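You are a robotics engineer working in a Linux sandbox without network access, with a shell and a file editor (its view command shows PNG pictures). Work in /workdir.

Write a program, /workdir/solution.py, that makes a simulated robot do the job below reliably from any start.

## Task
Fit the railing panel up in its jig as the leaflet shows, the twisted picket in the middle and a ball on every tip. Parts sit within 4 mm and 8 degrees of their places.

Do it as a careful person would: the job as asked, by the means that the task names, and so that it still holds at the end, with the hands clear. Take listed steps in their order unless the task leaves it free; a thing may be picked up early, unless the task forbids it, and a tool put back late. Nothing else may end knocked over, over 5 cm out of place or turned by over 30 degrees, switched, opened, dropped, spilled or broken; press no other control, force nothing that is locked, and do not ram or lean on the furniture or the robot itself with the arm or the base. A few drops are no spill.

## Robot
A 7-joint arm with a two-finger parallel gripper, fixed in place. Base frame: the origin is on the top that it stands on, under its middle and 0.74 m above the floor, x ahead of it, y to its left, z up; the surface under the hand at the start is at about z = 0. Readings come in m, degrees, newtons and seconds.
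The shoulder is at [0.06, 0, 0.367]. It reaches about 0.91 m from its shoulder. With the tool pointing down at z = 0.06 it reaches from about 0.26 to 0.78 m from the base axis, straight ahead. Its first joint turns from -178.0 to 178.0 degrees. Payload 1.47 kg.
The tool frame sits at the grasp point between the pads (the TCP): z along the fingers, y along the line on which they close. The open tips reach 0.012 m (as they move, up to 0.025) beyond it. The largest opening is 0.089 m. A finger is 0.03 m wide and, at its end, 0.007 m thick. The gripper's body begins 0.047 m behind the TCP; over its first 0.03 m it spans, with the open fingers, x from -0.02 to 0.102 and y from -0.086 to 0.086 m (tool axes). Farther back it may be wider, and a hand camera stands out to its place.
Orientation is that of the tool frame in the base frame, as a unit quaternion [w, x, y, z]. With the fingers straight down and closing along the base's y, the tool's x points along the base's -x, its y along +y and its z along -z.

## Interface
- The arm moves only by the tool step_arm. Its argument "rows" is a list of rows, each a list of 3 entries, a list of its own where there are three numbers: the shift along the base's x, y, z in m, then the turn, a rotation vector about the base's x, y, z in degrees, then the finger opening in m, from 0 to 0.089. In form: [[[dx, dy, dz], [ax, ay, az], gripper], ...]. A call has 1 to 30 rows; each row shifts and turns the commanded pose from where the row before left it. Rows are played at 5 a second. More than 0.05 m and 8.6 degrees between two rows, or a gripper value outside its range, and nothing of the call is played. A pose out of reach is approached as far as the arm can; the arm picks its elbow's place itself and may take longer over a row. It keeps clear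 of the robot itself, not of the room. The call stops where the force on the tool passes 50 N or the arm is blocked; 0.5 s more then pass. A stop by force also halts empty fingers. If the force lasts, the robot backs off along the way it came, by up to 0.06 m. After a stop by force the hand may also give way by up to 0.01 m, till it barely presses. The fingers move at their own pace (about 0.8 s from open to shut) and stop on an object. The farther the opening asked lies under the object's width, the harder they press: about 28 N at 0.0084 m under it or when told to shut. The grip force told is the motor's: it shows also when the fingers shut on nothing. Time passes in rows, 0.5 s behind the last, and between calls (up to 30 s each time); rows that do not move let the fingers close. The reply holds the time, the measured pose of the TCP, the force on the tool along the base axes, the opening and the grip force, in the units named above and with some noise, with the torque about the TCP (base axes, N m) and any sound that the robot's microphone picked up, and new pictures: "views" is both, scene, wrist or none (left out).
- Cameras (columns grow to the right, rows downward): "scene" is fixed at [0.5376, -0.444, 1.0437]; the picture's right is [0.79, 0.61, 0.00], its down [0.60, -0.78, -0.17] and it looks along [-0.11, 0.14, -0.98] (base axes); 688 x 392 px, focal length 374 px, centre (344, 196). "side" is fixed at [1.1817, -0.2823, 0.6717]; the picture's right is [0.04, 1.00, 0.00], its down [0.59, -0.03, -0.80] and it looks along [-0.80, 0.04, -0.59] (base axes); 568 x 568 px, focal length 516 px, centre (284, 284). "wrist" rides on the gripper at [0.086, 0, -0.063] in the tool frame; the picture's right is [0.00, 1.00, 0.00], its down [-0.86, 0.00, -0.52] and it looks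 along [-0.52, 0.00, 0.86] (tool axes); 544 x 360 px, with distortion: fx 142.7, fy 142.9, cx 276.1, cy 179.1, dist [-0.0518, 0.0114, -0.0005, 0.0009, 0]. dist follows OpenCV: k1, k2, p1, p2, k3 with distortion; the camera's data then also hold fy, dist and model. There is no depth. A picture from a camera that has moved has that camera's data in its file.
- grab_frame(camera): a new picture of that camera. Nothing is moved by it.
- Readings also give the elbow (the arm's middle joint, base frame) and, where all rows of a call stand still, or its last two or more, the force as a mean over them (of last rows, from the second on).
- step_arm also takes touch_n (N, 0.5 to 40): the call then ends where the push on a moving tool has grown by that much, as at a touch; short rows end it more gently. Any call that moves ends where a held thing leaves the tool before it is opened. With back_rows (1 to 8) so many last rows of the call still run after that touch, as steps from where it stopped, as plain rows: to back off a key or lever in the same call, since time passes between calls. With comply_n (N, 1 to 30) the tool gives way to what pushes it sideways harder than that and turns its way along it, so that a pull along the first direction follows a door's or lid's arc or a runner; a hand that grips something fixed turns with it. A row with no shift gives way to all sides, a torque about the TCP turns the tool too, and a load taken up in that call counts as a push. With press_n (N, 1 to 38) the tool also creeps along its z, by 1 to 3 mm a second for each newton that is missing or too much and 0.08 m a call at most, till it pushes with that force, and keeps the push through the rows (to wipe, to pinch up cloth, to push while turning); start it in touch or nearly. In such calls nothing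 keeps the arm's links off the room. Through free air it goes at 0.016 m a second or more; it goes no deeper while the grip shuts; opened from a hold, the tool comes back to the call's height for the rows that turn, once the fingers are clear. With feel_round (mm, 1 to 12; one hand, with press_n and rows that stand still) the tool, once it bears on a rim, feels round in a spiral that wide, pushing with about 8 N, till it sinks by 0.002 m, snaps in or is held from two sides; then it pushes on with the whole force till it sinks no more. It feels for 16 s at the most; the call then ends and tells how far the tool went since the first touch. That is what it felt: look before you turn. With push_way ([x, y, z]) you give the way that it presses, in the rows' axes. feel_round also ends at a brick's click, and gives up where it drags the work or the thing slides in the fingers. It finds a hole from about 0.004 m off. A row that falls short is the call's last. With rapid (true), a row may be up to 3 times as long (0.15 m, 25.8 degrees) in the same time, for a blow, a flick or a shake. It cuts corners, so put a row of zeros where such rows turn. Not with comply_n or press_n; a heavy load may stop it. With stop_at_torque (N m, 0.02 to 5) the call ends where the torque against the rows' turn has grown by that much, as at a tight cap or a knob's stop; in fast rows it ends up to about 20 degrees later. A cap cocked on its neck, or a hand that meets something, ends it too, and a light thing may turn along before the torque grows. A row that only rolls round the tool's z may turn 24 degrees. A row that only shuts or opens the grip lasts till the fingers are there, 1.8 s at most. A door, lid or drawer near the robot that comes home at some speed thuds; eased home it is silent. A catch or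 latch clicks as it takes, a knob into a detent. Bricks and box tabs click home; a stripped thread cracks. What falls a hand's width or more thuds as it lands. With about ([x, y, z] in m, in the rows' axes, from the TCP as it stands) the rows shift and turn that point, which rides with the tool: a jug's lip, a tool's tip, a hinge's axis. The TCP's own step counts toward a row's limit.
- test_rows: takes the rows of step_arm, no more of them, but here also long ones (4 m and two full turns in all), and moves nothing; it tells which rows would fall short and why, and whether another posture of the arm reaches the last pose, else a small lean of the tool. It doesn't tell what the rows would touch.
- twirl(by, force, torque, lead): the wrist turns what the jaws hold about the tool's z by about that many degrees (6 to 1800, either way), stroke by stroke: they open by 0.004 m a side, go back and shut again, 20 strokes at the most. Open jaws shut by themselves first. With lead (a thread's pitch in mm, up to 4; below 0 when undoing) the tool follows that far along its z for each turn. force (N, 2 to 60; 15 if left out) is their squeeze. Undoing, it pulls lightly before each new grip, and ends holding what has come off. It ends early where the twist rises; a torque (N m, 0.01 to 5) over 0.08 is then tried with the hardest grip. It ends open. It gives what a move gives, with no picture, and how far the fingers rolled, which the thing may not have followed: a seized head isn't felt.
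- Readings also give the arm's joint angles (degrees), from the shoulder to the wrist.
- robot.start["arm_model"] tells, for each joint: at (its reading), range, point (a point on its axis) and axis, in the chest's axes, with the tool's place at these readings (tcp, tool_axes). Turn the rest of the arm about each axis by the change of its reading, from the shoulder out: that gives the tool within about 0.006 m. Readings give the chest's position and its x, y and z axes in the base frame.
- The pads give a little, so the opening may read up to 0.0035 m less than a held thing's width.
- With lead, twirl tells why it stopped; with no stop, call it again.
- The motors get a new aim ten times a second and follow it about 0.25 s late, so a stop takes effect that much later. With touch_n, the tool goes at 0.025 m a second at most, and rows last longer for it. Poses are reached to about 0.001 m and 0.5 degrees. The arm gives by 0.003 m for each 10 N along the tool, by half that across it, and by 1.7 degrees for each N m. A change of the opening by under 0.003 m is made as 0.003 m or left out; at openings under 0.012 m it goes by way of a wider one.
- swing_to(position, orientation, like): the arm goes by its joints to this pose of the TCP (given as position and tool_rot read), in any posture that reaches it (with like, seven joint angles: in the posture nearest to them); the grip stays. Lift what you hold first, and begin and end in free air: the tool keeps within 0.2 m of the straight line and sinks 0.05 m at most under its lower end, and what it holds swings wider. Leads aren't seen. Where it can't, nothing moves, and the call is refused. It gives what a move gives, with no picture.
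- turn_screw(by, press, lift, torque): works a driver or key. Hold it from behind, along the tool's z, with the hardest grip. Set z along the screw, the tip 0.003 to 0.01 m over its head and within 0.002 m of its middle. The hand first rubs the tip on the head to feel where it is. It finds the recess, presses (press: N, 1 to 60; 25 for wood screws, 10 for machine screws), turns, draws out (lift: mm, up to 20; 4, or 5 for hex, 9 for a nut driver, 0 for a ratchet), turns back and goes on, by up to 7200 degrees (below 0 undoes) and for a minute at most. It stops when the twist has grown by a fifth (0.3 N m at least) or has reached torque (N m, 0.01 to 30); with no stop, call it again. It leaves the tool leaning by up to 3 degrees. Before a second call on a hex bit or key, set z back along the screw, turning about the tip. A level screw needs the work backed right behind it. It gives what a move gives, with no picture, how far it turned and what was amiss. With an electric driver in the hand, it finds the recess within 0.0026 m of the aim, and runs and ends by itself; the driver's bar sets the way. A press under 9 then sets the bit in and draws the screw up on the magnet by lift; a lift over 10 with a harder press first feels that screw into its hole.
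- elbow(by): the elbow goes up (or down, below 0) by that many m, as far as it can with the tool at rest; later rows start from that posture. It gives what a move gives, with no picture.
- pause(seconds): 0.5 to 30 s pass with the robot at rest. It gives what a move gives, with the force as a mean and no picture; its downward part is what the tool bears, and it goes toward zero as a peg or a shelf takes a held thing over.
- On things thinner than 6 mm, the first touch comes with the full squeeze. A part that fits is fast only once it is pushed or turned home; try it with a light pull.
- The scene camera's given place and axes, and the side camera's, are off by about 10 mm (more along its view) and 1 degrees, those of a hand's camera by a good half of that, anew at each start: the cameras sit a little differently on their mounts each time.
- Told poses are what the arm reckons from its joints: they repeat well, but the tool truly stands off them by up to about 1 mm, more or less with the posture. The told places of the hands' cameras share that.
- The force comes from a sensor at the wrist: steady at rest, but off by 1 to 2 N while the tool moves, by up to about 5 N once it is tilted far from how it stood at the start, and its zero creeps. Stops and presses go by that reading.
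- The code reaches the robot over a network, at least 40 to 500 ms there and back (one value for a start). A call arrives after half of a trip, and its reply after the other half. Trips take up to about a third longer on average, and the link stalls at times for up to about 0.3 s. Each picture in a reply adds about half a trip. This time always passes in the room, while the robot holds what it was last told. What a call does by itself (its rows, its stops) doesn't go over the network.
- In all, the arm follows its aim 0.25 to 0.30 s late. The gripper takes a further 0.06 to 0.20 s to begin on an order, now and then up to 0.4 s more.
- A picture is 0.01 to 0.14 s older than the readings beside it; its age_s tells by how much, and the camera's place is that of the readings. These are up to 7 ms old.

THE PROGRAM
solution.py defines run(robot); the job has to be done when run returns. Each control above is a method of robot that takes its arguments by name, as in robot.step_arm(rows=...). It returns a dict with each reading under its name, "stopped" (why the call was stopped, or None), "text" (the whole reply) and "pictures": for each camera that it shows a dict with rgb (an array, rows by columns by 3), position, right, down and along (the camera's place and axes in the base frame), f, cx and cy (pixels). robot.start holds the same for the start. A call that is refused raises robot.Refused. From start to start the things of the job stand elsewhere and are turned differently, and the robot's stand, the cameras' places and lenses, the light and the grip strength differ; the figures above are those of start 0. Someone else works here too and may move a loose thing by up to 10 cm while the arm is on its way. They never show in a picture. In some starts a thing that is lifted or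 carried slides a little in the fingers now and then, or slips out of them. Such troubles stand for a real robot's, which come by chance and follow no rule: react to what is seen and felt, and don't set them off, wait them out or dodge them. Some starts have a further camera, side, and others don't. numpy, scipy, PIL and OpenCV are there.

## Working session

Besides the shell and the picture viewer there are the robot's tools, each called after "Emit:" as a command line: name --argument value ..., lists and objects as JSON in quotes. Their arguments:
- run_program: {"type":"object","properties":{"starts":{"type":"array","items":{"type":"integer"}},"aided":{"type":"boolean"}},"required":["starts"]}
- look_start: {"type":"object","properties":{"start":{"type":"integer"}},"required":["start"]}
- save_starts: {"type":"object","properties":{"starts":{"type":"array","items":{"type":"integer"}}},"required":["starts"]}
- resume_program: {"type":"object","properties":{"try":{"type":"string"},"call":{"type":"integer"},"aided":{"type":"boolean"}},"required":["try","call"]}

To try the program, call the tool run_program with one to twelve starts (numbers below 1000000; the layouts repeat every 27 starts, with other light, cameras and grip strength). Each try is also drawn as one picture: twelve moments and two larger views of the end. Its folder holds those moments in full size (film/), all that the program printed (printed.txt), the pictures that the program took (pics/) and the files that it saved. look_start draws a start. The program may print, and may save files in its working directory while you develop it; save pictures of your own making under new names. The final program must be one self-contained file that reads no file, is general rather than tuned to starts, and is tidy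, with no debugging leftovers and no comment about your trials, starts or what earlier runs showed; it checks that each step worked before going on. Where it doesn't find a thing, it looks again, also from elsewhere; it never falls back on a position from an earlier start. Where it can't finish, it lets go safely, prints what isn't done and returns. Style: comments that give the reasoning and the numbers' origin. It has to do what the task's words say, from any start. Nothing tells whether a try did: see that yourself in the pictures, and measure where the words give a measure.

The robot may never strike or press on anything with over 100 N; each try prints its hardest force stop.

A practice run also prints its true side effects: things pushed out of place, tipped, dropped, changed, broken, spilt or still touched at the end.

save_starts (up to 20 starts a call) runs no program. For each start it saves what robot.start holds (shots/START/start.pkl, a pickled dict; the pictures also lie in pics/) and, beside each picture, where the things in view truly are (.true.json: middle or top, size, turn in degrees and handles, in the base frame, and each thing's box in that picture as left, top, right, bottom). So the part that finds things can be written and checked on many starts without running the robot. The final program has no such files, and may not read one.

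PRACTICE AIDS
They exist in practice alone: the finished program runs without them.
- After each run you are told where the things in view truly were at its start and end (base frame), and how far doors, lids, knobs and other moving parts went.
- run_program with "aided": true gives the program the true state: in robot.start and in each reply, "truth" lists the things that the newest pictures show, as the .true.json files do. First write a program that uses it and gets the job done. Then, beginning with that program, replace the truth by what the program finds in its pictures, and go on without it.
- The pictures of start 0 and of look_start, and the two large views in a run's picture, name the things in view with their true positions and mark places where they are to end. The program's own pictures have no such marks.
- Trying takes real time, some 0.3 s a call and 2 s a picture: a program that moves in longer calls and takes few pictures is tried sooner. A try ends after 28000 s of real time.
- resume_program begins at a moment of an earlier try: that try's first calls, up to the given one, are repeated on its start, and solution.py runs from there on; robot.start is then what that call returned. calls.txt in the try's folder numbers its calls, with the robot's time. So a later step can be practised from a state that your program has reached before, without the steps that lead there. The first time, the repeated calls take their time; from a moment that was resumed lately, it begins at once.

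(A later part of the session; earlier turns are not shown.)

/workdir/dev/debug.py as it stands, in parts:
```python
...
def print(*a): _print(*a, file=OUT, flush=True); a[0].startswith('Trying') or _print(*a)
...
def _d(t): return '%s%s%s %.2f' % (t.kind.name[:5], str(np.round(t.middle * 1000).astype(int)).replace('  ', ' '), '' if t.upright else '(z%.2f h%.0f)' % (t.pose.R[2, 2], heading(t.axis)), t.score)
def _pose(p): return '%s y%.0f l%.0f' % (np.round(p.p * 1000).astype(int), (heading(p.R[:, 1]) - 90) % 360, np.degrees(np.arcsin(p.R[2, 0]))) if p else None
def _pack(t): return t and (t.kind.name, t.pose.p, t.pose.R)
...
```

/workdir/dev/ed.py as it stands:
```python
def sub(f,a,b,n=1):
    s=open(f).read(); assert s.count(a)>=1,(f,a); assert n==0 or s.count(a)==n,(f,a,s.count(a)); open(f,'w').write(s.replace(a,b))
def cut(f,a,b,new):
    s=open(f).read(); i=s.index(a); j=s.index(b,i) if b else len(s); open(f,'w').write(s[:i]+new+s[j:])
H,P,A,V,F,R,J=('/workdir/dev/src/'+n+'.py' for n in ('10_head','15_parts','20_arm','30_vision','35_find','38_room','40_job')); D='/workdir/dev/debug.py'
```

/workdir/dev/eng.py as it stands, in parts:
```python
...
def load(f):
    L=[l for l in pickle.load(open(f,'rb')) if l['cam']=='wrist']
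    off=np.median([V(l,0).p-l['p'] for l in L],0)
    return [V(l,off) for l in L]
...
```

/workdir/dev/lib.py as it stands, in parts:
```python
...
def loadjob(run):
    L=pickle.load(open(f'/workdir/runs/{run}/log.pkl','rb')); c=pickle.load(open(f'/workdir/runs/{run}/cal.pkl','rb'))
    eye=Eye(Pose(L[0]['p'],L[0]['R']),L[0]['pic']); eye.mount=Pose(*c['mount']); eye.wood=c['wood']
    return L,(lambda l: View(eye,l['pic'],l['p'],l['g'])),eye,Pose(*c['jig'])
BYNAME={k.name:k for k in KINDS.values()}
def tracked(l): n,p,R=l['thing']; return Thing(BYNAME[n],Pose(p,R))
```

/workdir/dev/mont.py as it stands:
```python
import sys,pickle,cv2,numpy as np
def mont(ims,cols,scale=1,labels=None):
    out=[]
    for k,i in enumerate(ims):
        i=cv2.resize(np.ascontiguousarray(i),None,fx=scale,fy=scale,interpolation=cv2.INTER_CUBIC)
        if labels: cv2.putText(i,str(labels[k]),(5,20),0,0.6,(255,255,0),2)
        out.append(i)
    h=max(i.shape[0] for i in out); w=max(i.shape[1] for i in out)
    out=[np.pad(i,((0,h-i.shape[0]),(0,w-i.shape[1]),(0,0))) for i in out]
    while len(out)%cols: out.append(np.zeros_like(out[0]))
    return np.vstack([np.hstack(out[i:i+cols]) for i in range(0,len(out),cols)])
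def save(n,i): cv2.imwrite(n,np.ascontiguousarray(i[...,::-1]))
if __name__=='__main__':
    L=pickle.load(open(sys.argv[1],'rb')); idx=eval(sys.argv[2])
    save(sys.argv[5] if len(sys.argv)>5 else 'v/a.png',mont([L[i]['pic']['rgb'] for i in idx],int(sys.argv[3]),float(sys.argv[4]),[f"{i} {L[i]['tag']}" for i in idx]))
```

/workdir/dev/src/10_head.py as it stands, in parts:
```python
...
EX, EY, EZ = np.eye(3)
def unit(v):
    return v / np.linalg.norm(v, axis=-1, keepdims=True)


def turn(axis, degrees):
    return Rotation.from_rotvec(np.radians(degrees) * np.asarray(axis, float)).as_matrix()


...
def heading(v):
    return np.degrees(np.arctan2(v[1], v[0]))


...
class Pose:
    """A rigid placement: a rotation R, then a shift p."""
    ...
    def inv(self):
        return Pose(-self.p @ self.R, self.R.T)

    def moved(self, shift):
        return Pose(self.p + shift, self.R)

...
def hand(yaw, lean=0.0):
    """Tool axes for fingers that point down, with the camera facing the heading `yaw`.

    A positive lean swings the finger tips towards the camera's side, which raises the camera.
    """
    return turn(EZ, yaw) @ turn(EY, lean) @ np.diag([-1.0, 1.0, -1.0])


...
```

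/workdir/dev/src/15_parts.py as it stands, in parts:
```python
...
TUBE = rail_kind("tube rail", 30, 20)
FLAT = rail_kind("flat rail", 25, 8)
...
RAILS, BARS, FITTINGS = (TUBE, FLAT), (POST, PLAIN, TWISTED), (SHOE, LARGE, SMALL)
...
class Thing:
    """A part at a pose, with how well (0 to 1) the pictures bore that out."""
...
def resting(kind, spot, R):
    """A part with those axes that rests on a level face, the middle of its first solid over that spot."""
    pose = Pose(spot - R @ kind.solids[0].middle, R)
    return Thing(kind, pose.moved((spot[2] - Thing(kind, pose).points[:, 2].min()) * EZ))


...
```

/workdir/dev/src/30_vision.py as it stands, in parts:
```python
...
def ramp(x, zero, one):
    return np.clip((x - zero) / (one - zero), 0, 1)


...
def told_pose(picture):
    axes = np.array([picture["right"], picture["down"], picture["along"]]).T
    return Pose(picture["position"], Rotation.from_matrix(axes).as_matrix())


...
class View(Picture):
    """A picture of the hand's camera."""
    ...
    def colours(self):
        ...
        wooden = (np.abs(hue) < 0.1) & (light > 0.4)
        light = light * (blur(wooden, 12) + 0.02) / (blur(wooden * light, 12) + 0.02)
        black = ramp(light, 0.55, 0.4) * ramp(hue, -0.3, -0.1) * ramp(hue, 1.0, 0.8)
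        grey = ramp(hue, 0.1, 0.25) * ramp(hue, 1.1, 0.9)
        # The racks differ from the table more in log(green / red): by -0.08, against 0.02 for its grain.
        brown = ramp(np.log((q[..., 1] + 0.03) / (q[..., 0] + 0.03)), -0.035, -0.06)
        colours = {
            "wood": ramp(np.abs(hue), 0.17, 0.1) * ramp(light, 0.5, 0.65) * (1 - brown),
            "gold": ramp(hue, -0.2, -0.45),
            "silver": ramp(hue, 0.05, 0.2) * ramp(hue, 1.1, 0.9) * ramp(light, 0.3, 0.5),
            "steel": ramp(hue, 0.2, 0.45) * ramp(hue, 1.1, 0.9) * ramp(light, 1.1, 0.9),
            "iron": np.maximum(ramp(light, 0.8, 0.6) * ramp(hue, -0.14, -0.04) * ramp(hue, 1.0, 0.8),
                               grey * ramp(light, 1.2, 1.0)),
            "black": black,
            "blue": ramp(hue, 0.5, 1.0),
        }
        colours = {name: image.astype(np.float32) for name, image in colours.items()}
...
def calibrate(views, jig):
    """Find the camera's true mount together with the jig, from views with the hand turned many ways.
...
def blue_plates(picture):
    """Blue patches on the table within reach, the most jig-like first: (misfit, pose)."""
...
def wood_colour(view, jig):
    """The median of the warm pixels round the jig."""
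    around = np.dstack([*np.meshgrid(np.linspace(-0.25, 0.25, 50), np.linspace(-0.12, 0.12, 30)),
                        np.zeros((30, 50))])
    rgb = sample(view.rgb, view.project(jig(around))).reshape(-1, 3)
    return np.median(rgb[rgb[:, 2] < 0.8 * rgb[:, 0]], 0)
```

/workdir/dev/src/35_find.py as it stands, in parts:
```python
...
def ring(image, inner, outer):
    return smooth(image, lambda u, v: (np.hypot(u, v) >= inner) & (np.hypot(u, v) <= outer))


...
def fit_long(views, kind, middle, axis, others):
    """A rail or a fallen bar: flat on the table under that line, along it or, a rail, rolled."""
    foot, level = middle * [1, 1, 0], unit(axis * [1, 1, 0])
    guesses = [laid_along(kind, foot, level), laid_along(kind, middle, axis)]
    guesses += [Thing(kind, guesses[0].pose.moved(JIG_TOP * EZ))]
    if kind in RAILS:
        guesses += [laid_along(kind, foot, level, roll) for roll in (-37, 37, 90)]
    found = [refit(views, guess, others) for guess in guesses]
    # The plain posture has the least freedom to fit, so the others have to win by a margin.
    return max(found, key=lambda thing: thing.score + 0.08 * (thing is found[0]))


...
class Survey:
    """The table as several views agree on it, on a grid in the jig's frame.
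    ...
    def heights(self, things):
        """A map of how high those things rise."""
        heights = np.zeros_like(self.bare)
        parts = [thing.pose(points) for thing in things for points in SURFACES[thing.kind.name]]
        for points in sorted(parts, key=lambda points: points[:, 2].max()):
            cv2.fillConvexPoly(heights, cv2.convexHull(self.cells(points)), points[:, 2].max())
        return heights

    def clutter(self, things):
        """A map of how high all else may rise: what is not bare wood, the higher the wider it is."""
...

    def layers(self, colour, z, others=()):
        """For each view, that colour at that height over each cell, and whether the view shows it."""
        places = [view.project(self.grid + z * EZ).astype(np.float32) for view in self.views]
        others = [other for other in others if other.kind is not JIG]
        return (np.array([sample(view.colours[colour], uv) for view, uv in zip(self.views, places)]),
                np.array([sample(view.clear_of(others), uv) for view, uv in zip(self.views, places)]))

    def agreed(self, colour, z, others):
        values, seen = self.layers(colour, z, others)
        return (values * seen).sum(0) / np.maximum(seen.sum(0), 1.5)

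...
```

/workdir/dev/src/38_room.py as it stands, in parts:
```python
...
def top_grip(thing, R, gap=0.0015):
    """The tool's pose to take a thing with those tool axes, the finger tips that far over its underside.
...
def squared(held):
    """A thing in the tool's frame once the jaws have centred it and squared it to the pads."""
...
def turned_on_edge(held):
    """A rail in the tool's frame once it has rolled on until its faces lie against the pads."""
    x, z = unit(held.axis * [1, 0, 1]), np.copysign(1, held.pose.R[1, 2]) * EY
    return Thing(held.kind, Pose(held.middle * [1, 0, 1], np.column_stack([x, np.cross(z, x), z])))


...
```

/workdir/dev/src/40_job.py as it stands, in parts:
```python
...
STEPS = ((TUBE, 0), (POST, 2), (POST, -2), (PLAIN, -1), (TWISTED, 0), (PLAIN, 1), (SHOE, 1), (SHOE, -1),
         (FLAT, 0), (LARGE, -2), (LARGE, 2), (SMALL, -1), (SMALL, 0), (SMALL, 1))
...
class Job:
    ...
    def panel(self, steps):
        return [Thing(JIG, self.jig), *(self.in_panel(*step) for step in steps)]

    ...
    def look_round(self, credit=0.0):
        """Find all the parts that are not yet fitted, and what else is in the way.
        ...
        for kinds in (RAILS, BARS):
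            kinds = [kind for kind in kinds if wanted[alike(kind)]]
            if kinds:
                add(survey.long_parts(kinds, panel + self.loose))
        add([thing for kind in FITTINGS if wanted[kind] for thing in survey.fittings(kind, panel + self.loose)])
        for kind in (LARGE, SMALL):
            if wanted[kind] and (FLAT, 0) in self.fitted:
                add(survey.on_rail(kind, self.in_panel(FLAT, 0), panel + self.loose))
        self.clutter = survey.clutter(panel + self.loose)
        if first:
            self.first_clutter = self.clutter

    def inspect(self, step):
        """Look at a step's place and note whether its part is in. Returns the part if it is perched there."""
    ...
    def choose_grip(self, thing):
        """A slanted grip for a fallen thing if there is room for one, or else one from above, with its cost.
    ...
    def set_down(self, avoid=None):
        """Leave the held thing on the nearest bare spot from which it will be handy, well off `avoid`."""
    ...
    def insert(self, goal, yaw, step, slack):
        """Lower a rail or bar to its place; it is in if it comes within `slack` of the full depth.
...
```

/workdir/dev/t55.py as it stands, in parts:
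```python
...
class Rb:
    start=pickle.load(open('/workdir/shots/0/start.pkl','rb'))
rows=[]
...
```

View /tmp/a.png

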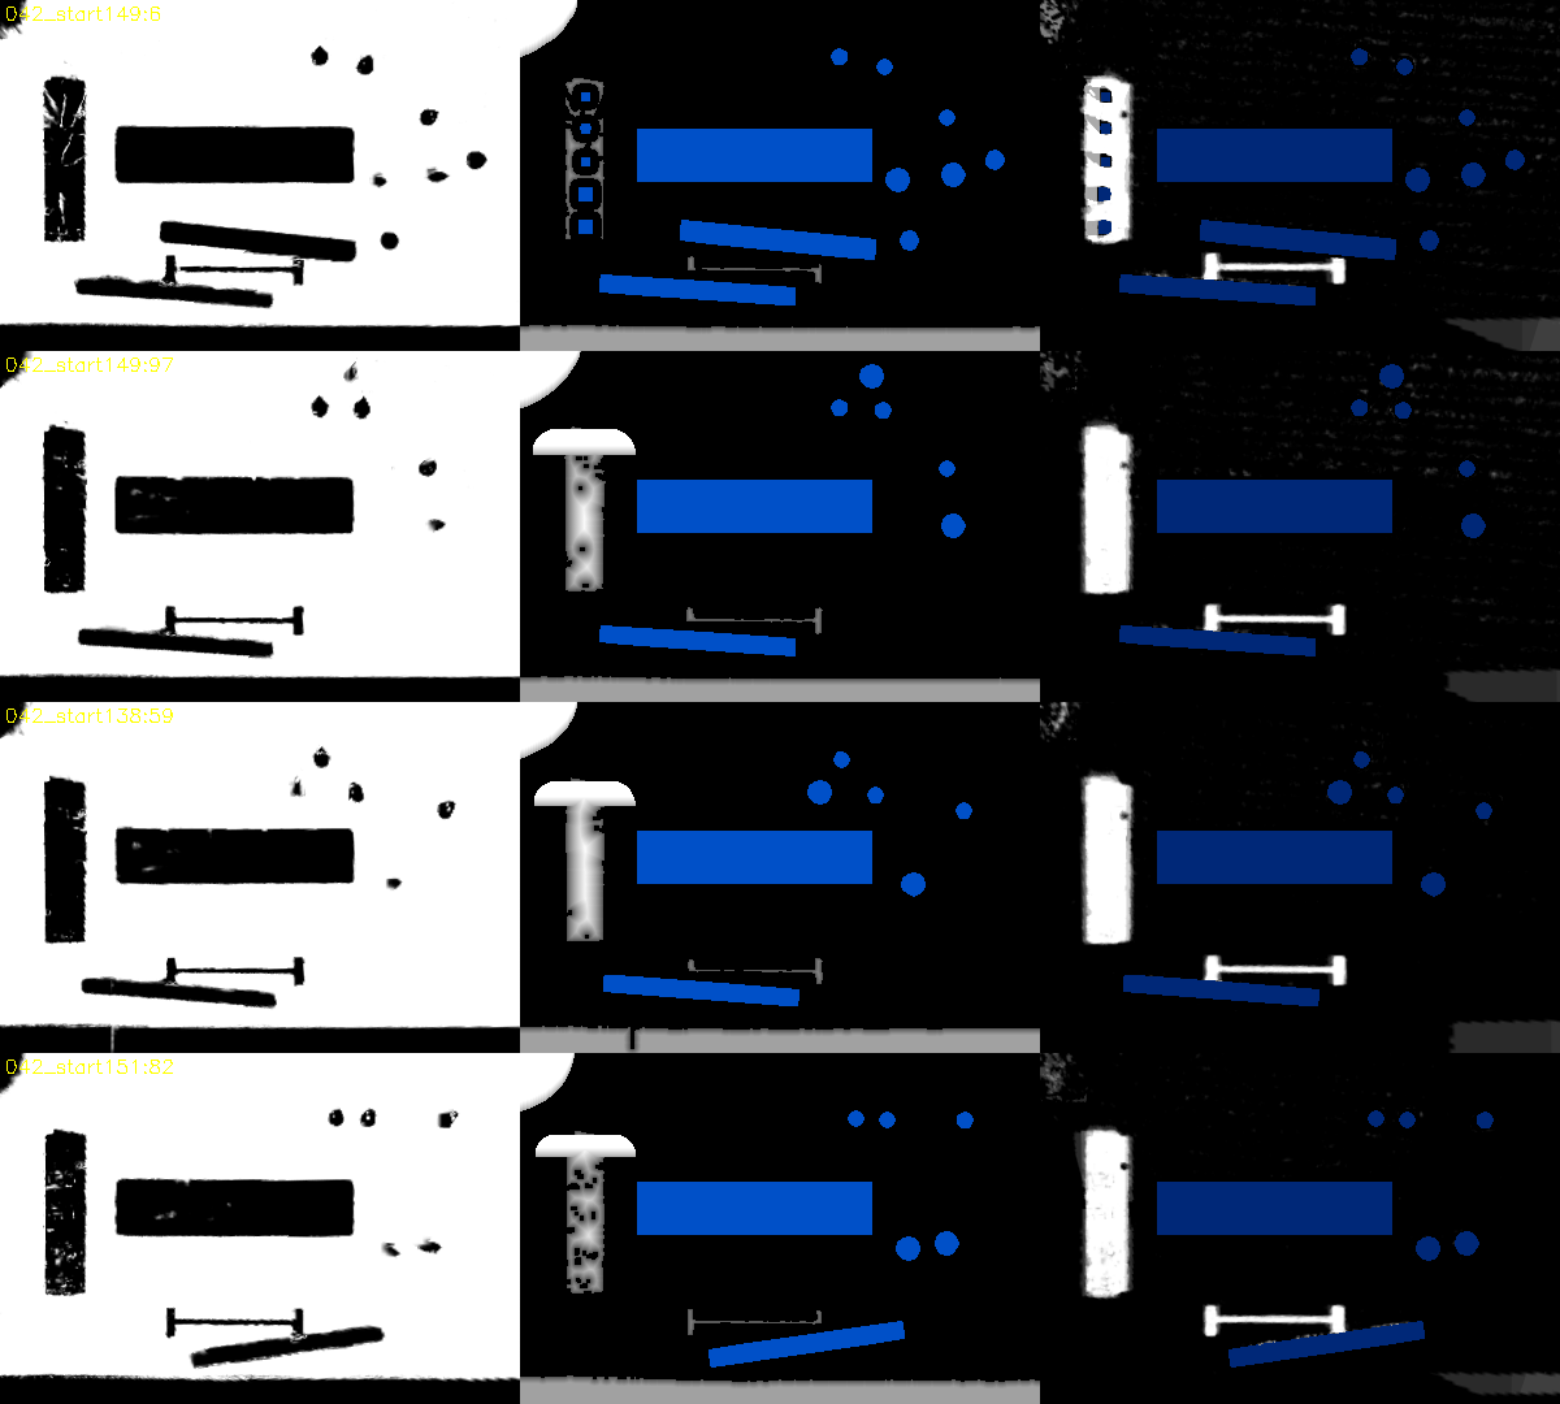

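```bash
cd /workdir/dev; cp -r src src_043; python3 - <<'E'
import sys; sys.path.insert(0,'/workdir/dev')
from ed import *
sub(V,'''            "gold": ramp(hue, -0.2, -0.45),''','''            "brown": brown,
            "gold": ramp(hue, -0.2, -0.45),''')
sub(F,'''    def layers(self, colour, z, others=()):''','''    def racks(self, things):
        """A map of the brown racks, 12 mm high at least. Their colour tells them from a shadow, even beside a part."""
        return 0.012 * (ring(self.agreed("brown", 0.01, things), 0, 0.003) > 0.7)

    def layers(self, colour, z, others=()):''')
sub(J,'''        self.clutter = survey.clutter(panel + self.loose)
        if first:
            self.first_clutter = self.clutter
''','''        clutter = survey.clutter(panel + self.loose)
        self.clutter = np.maximum(clutter, survey.racks(panel + self.loose))
        if first:
            self.first_clutter = clutter
''')
sub(R,'''    if kind in RAILS:
        return resting(kind, spot, turn(EZ, heading(axis)))
''','''    if kind in RAILS:  # It pivots on its lowest edge.
        (_, half_width, half_height), (_, rise, level) = kind.solids[0].half, thing.pose.R[2]
        shift = half_width * (1 - abs(level)) + half_height * abs(rise)
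        return resting(kind, spot + np.sign(rise) * shift * unit(thing.pose.R[:, 1] * [1, 1, 0]), turn(EZ, heading(axis)))
''')
E
cat > t56.py <<'E'
# racks layer on first surveys; grip costs with and without
from lib import *
import os
class Rb:
    start=pickle.load(open('/workdir/shots/0/start.pkl','rb'))
ps=lambda p:'%s y%.0f l%.0f'%(np.round(p.p*1000).astype(int),(heading(p.R[:,1])-90)%360,np.degrees(np.arcsin(p.R[2,0]))) if p else None
rows=[]
for run in sys.argv[2:]:
    first=6; L,mk,eye,jig=loadjob(run)
    J=Job(Rb); J.eye=eye; J.jig=jig
    J.loose=[Thing(BYNAME[n],Pose(p,R)) for n,p,R in L[first+8]['loose']]+[tracked(L[first+8])]
    S=J.survey=Survey([mk(l) for l in L[first:first+8]],jig); things=J.panel(())+J.loose; del L
    c=S.clutter(things); r=S.racks(things); h=S.heights(things); out=[]
    for t in sorted(J.loose,key=lambda t:t.kind is not TUBE):
        res=[]
        if t.kind is FLAT: J.loose=[x for x in J.loose if x.kind is not TUBE]
        for cl in (c,np.maximum(c,r)):
            J.clutter=cl; k,p=J.choose_grip(t); res.append('%.0f %s'%(k,ps(p)))
        if res[0]!=res[1]: out.append('%s %s -> %s'%(t.kind.name[:5],*res))
    print(run,int(run.split('start')[1])%27,'; '.join(out),flush=True)
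    B=np.dstack([np.clip(np.sqrt(c/.05),0,1)*160]*3).astype(np.uint8); B[h>0]=(200,80,0); B[r>0]=(0,200,255)
    im=B[20:300,40:480][::-1].copy(); cv2.putText(im,run,(3,15),0,.5,(0,255,0),1); rows.append(im)
rows+=[0*rows[0]]*(-len(rows)%4)
cv2.imwrite(sys.argv[1],np.vstack([np.hstack(rows[i:i+4]) for i in range(0,len(rows),4)]))
E
export OMP_NUM_THREADS=1; R=($(cd ../runs; ls -d 037_* 038_* 039_* 041_* 042_* | while read r; do [ -f $r/log.pkl ] && echo $r; done)); echo ${#R[@]}; (python3 t56.py /tmp/a.png ${R[@]:0:18} > /tmp/a.txt 2>&1 &  python3 t56.py /tmp/b.png ${R[@]:18} > /tmp/b.txt 2>&1; wait); cat /tmp/a.txt /tmp/b.txt | sed 's/  */ /g' | cut -c1-260
```

```text
35
037_start55 1 
037_start58 4 
037_start59 5 
037_start60 6 
037_start61 7 flat 4 [ 512 -456 30] y180 l0 -> 90 [ 543 -456 33] y360 l8
037_start62 8 
037_start65 11 
037_start66 12 
038_start56 2 
038_start67 13 
038_start69 15 
038_start70 16 flat 5 [ 510 -473 26] y188 l0 -> 33 [ 505 -473 30] y188 l28
038_start71 17 
038_start72 18 flat 5 [ 435 -457 33] y185 l0 -> 44 [ 431 -457 37] y185 l22
038_start73 19 flat 6 [ 393 -452 31] y190 l0 -> 36 [ 422 -447 31] y190 l0
038_start79 25 
038_start80 26 
039_start101 20 flat 4 [ 433 -403 25] y180 l0 -> 54 [ 433 -403 25] y180 l0
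039_start102 21 
039_start103 22 flat 4 [ 512 -448 30] y181 l0 -> 20 [ 509 -448 33] y181 l16
039_start83 2 
039_start95 14 flat 21 [ 343 -472 26] y356 l8 -> 35 [ 372 -474 24] y176 l0
039_start97 16 
041_start110 2 
041_start111 3 flat 5 [ 347 -471 25] y176 l0 -> 35 [ 377 -473 25] y176 l0
041_start122 14 flat 21 [ 343 -472 27] y356 l8 -> 35 [ 372 -474 25] y176 l0
041_start124 16 flat 5 [ 509 -474 25] y188 l0 -> 33 [ 504 -474 29] y188 l28
041_start129 21 
041_start130 22 
042_start128 20 flat 4 [ 432 -404 25] y180 l0 -> 54 [ 432 -404 25] y180 l0
042_start131 23 
042_start138 3 flat 21 [ 348 -469 27] y356 l8 -> 35 [ 377 -472 25] y176 l0
042_start149 14 flat 5 [ 342 -471 25] y176 l0 -> 35 [ 372 -473 25] y176 l0
042_start151 16 
042_start157 22 
```

View /tmp/a.png

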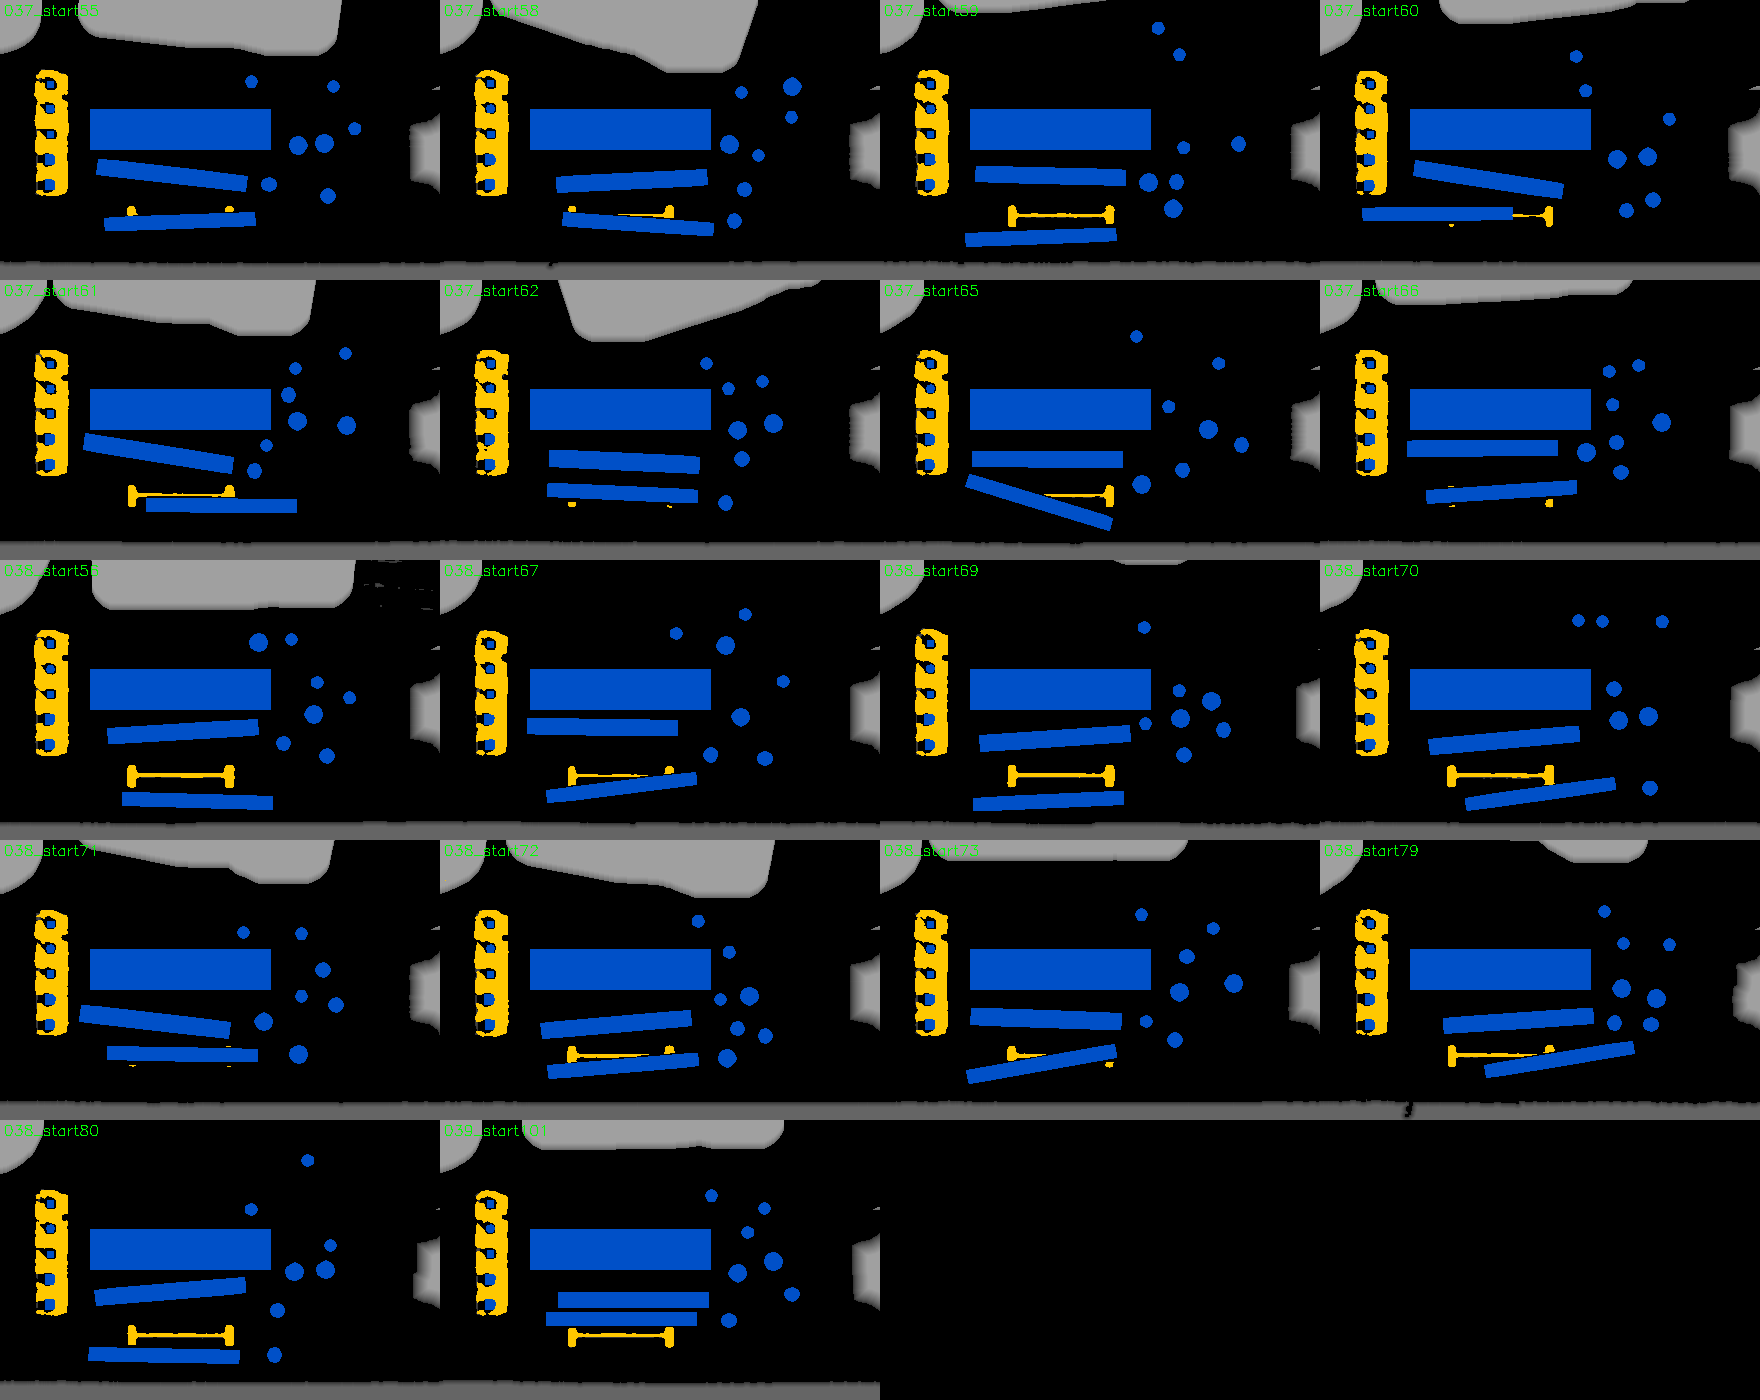

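View /tmp/b.png

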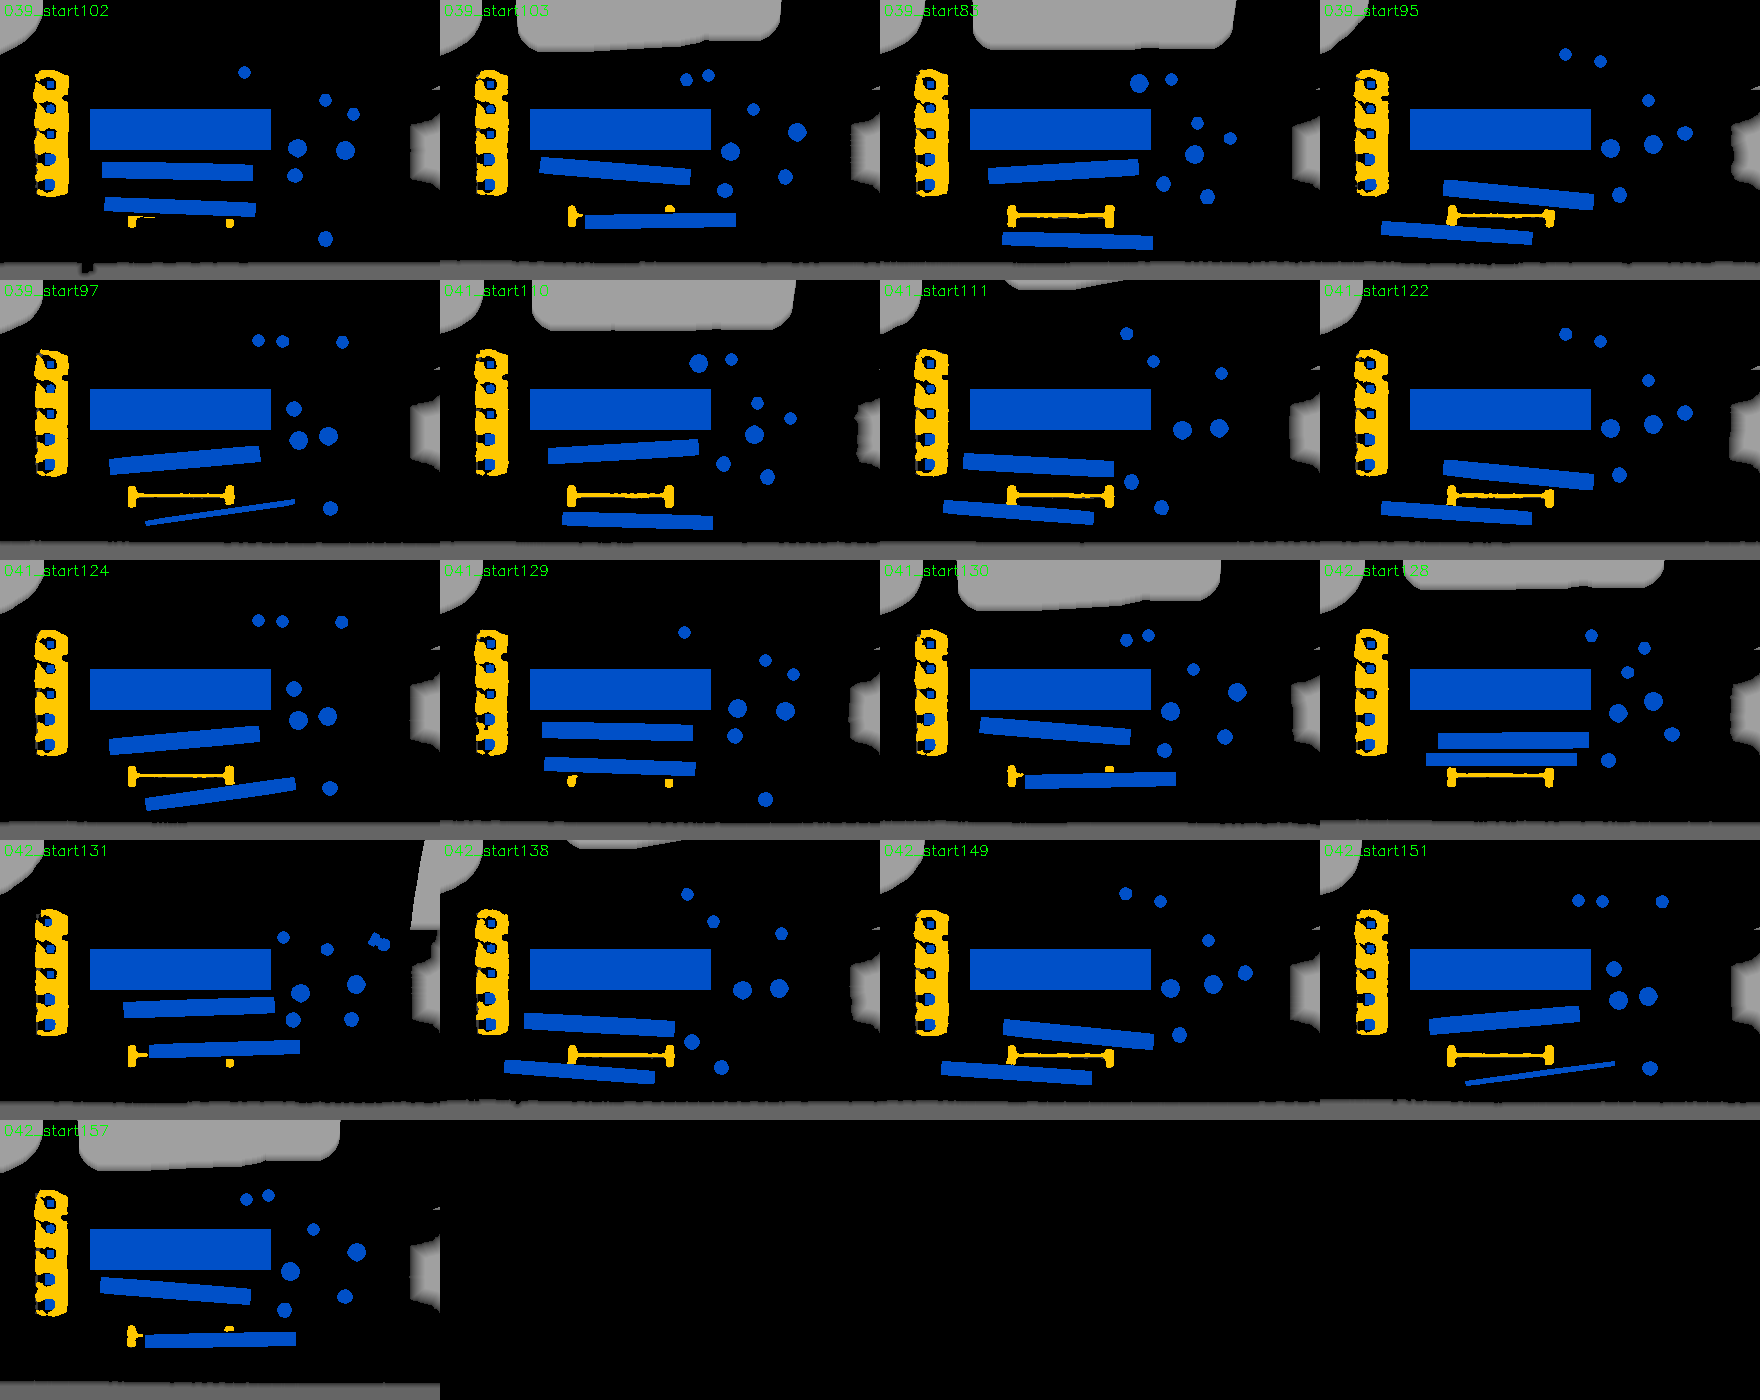

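```bash
cd /workdir/dev; python3 - <<'E'
import sys; sys.path.insert(0,'/workdir/dev')
from ed import *
sub(F,'''        """A map of the brown racks, 12 mm high at least. Their colour tells them from a shadow, even beside a part."""
        return 0.012 * (ring(self.agreed("brown", 0.01, things), 0, 0.003) > 0.7)
''','''        """A map of the brown racks' blocks, 12 mm high at least. Even beside a part, no shadow has their colour."""
        brown = (self.agreed("brown", 0.01, things) > 0.6).astype(np.uint8)
        return 0.012 * cv2.morphologyEx(brown, cv2.MORPH_OPEN, np.ones((7, 7)))  # The strip between them is low.
''')
E
cat > t57.py <<'E'
# room to lay the on-edge rail: t57 run:first ...
from lib import *
class Rb:
    start=pickle.load(open('/workdir/shots/0/start.pkl','rb'))
ps=lambda p:'%s y%.0f l%.0f'%(np.round(p.p*1000).astype(int),(heading(p.R[:,1])-90)%360,np.degrees(np.arcsin(p.R[2,0]))) if p else None
class Done(Exception): pass
for a in sys.argv[1:]:
    run,first=a.split(':'); first=int(first); L,mk,eye,jig=loadjob(run)
    J=Job(Rb); J.eye=eye; J.jig=jig; J.fitted={(BYNAME[n],h) for n,h in L[first]['fitted']}
    J.loose=[Thing(BYNAME[n],Pose(p,R)) for n,p,R in L[first+8]['loose']]+[tracked(L[first+8])]
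    S=J.survey=Survey([mk(l) for l in L[first:first+8]],jig); things=J.panel(J.fitted)+J.loose; del L
    J.clutter=np.maximum(S.clutter(things),S.racks(things))
    if first==6: J.fitted={(TUBE,0)}
    rail=[t for t in J.loose if t.kind is FLAT][0]; J.loose=[t for t in J.loose if t.kind is not TUBE]
    c,p=J.choose_grip(rail); J.loose.remove(rail); print(a,'grip %.0f'%c,ps(p))
    for shift in (-.03,0,.03):
      for flip in (0,180):
        pose=top_grip(rail,hand(heading(rail.axis)+flip)).moved(shift*rail.axis)
        J.held=turned_on_edge(squared(Thing(FLAT,pose.inv()@rail.pose))); J.arm.aim=pose.moved(.04*EZ); J.arm.width=.008
        def cruise(g): raise Done(ps(g))
        J.cruise=cruise; t0=time.time()
        try: J.set_down()
        except (Done,Mishap) as e: print('   ',shift,flip,e,'%.0fs'%(time.time()-t0),flush=True)
E
export OMP_NUM_THREADS=1; R=($(cd ../runs; ls -d 037_* 038_* 039_* 041_* 042_* | while read r; do [ -f $r/log.pkl ] && echo $r; done)); (python3 t56.py /tmp/a.png ${R[@]} > /tmp/a.txt 2>&1 &  python3 t57.py 042_start149:6 042_start149:97 042_start138:6 042_start138:59 041_start124:6 042_start151:82 > /tmp/b.txt 2>&1; wait); grep -e '->' /tmp/a.txt | sed 's/  */ /g' | cut -c1-260; cat /tmp/b.txt
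```

```text
037_start61 7 flat 4 [ 512 -456 30] y180 l0 -> 27 [ 508 -456 34] y180 l22
038_start70 16 flat 5 [ 510 -473 26] y188 l0 -> 33 [ 505 -473 30] y188 l28
039_start103 22 flat 4 [ 512 -448 30] y181 l0 -> 20 [ 509 -448 33] y181 l16
039_start95 14 flat 21 [ 343 -472 26] y356 l8 -> 35 [ 372 -474 24] y176 l0
041_start111 3 flat 5 [ 347 -471 25] y176 l0 -> 35 [ 377 -473 25] y176 l0
041_start122 14 flat 21 [ 343 -472 27] y356 l8 -> 35 [ 372 -474 25] y176 l0
041_start124 16 flat 5 [ 509 -474 25] y188 l0 -> 33 [ 504 -474 29] y188 l28
042_start138 3 flat 21 [ 348 -469 27] y356 l8 -> 35 [ 377 -472 25] y176 l0
042_start149 14 flat 5 [ 342 -471 25] y176 l0 -> 35 [ 372 -473 25] y176 l0
042_start149:6 grip 35 [ 372 -473   25] y176 l0
    -0.03 0 [ 249 -429   63] y30 l-0 0s
    -0.03 180 [ 400 -395   63] y0 l0 0s
    0 0 [ 370 -395   63] y0 l-0 0s
    0 180 [ 370 -395   63] y0 l0 0s
    0.03 0 [ 400 -395   63] y0 l-0 0s
    0.03 180 [ 249 -428   63] y30 l0 0s
042_start149:97 grip 35 [ 372 -473   25] y176 l0
    -0.03 0 [ 249 -428   62] y30 l-0 0s
    -0.03 180 [ 400 -394   62] y0 l0 0s
    0 0 [ 370 -394   62] y0 l-0 0s
    0 180 [ 370 -394   62] y0 l0 0s
    0.03 0 [ 400 -394   62] y0 l-0 0s
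    0.03 180 [ 249 -428   62] y30 l0 0s
042_start138:6 grip 35 [ 377 -472   25] y176 l0
    -0.03 0 [ 359 -394   62] y0 l0 0s
    -0.03 180 [ 399 -394   62] y0 l-0 0s
    0 0 [ 369 -394   62] y0 l0 0s
    0 180 [ 369 -394   62] y0 l-0 0s
    0.03 0 [ 399 -394   62] y0 l0 0s
    0.03 180 [ 359 -394   62] y0 l-0 0s
042_start138:59 grip 35 [ 377 -471   25] y176 l0
    -0.03 0 [ 268 -428   62] y30 l0 0s
    -0.03 180 [ 399 -394   62] y0 l-0 0s
    0 0 [ 369 -394   62] y0 l0 0s
    0 180 [ 369 -394   62] y0 l-0 0s
    0.03 0 [ 399 -394   62] y0 l0 0s
    0.03 180 [ 268 -428   62] y30 l-0 0s
041_start124:6 grip 33 [ 504 -474   29] y188 l28
    -0.03 0 [ 420 -394   62] y360 l-0 0s
    -0.03 180 [ 480 -374   62] y360 l0 0s
    0 0 [ 450 -394   62] y360 l-0 0s
    0 180 [ 450 -394   62] y360 l0 0s
    0.03 0 [ 480 -374   62] y360 l-0 0s
    0.03 180 [ 420 -394   62] y360 l0 0s
042_start151:82 grip 27 [ 506 -474   31] y188 l22
    -0.03 0 [ 420 -395   63] y0 l0 0s
    -0.03 180 [ 480 -375   63] y0 l-0 0s
    0 0 [ 450 -395   63] y0 l0 0s
    0 180 [ 450 -395   63] y0 l-0 0s
    0.03 0 [ 480 -375   63] y0 l0 0s
    0.03 180 [ 420 -395   63] y0 l-0 0s
```

```bash
cd /workdir/dev; cat > t58.py <<'E'
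# replay the surveys of a final-build run from its saved pictures: t58 run lastcall
from lib import *
import json
class Rb:
    start=pickle.load(open('/workdir/shots/0/start.pkl','rb'))
ps=lambda p:'%s y%.0f l%.0f'%(np.round(p.p*1000).astype(int),(heading(p.R[:,1])-90)%360,np.degrees(np.arcsin(p.R[2,0]))) if p else None
def d(t): return '%s%s%s %.2f' % (t.kind.name[:5], np.round(t.middle * 1000).astype(int), '' if t.upright else '(z%.2f h%.0f)' % (t.pose.R[2, 2],heading(t.axis)), t.score)
run=sys.argv[1]; fs=sorted(glob.glob(f'/workdir/runs/{run}/pics/*_wrist.json'),key=lambda f:int(f.split('/')[-1].split('_')[0])); num=[int(f.split('/')[-1].split('_')[0]) for f in fs]
J=Job(Rb); eye=J.eye
def mk(i):
    p=json.load(open(fs[i])); p['rgb']=cv2.imread(fs[i][:-5]+'.png')[...,::-1].copy(); return View(eye,p,(told_pose(p)@eye.told.inv()).p,.089)
k=int(num[0]==0); v=mk(k); J.jig=blue_plates(v)[0][1]; vs=[mk(i) for i in range(k+1,k+6)]; eye.wood=wood_colour(vs[0],J.jig); J.jig,s=calibrate(vs,J.jig); J.jig_views=vs; print(J.jig.p,s)
J.arm.rise=lambda *a:None; J.look_from=lambda *a:[mk(i) for i in range(k+6,k+14)]; J.look_round(); print('; '.join(map(d,J.loose)))
last=max(i for i,n in enumerate(num) if n<int(sys.argv[2])); J.fitted=set(STEPS[:int(sys.argv[3])]); print(num[last-7:last+1])
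J.look_from=lambda *a:[mk(i) for i in range(last-7,last+1)]; J.look_round(); print('; '.join(map(d,J.loose)))
S=J.survey; h=S.heights(J.panel(J.fitted)+J.loose); B=np.dstack([np.clip(np.sqrt(J.clutter/.05),0,1)*255]*3).astype(np.uint8); B[h>0]=(200,80,0); cv2.imwrite('/tmp/a.png',cv2.resize(B[::-1],None,fx=1.6,fy=1.6))
class Done(Exception): pass
rail=[t for t in J.loose if t.kind is FLAT][0]; c,p=J.choose_grip(rail); J.loose.remove(rail); print('grip %.0f'%c,ps(p))
for shift,lean,f in product((-.03,0,.03),(0,28),(turned_on_edge,lambda x:x)):
    pose=top_grip(rail,hand(heading(rail.axis),lean)).moved(shift*rail.axis)
    J.held=f(squared(Thing(FLAT,pose.inv()@rail.pose))); J.arm.aim=pose.moved(.04*EZ); J.arm.width=.008 if f is turned_on_edge else .024
    def cruise(g): raise Done(ps(g))
    J.cruise=cruise; t0=time.time()
    try: J.set_down()
    except (Done,Mishap) as e: print('   ',shift,lean,f.__name__,e,'%.0fs'%(time.time()-t0),flush=True)
E
export OMP_NUM_THREADS=1; python3 t58.py 044_start176 450 8
```

```text
[ 0.4 -0.3 -0. ] 0.91922134
end p[ 170 -373   96] 0.91; plain[ 170 -273   92] 0.90; end p[ 169 -323   95] 0.88; twist[ 169 -223   92] 0.75; plain[ 170 -173   92] 0.73; tube [ 465 -393   10] 0.78; flat [ 342 -469   11](z0.80 h176) 0.71; shoe[ 667 -394    8] 1.00; shoe[ 798 -271    7] 1.00; small[ 629 -127   26] 1.00; large[ 649 -301   32] 0.99; small[ 725 -205   25] 0.98; small[ 560 -112   26] 0.98; large[ 734 -293   30] 0.92
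[429, 431, 434, 437, 440, 442, 444, 446]
small[ 725 -205   25] 1.08; small[ 629 -127   26] 1.06; small[ 560 -112   26] 1.06; large[ 734 -293   30] 1.01; flat [ 319 -463   11](z0.63 h170) 0.70; large[ 531 -164   31] 0.98
grip 35 [ 290 -458   24] y170 l0
    -0.03 0 turned_on_edge there is no room to set the flat rail down 3s
    -0.03 0 <lambda> [ 279 -483   61] y360 l0 0s
    -0.03 28 turned_on_edge there is no room to set the flat rail down 3s
    -0.03 28 <lambda> [ 283 -483   66] y360 l28 0s
    0 0 turned_on_edge there is no room to set the flat rail down 3s
    0 0 <lambda> [ 289 -483   61] y360 l0 0s
    0 28 turned_on_edge there is no room to set the flat rail down 3s
    0 28 <lambda> [ 293 -483   66] y360 l28 0s
    0.03 0 turned_on_edge there is no room to set the flat rail down 3s
    0.03 0 <lambda> [ 399 -483   61] y360 l0 0s
    0.03 28 turned_on_edge there is no room to set the flat rail down 3s
    0.03 28 <lambda> [ 403 -483   66] y360 l28 0s
```

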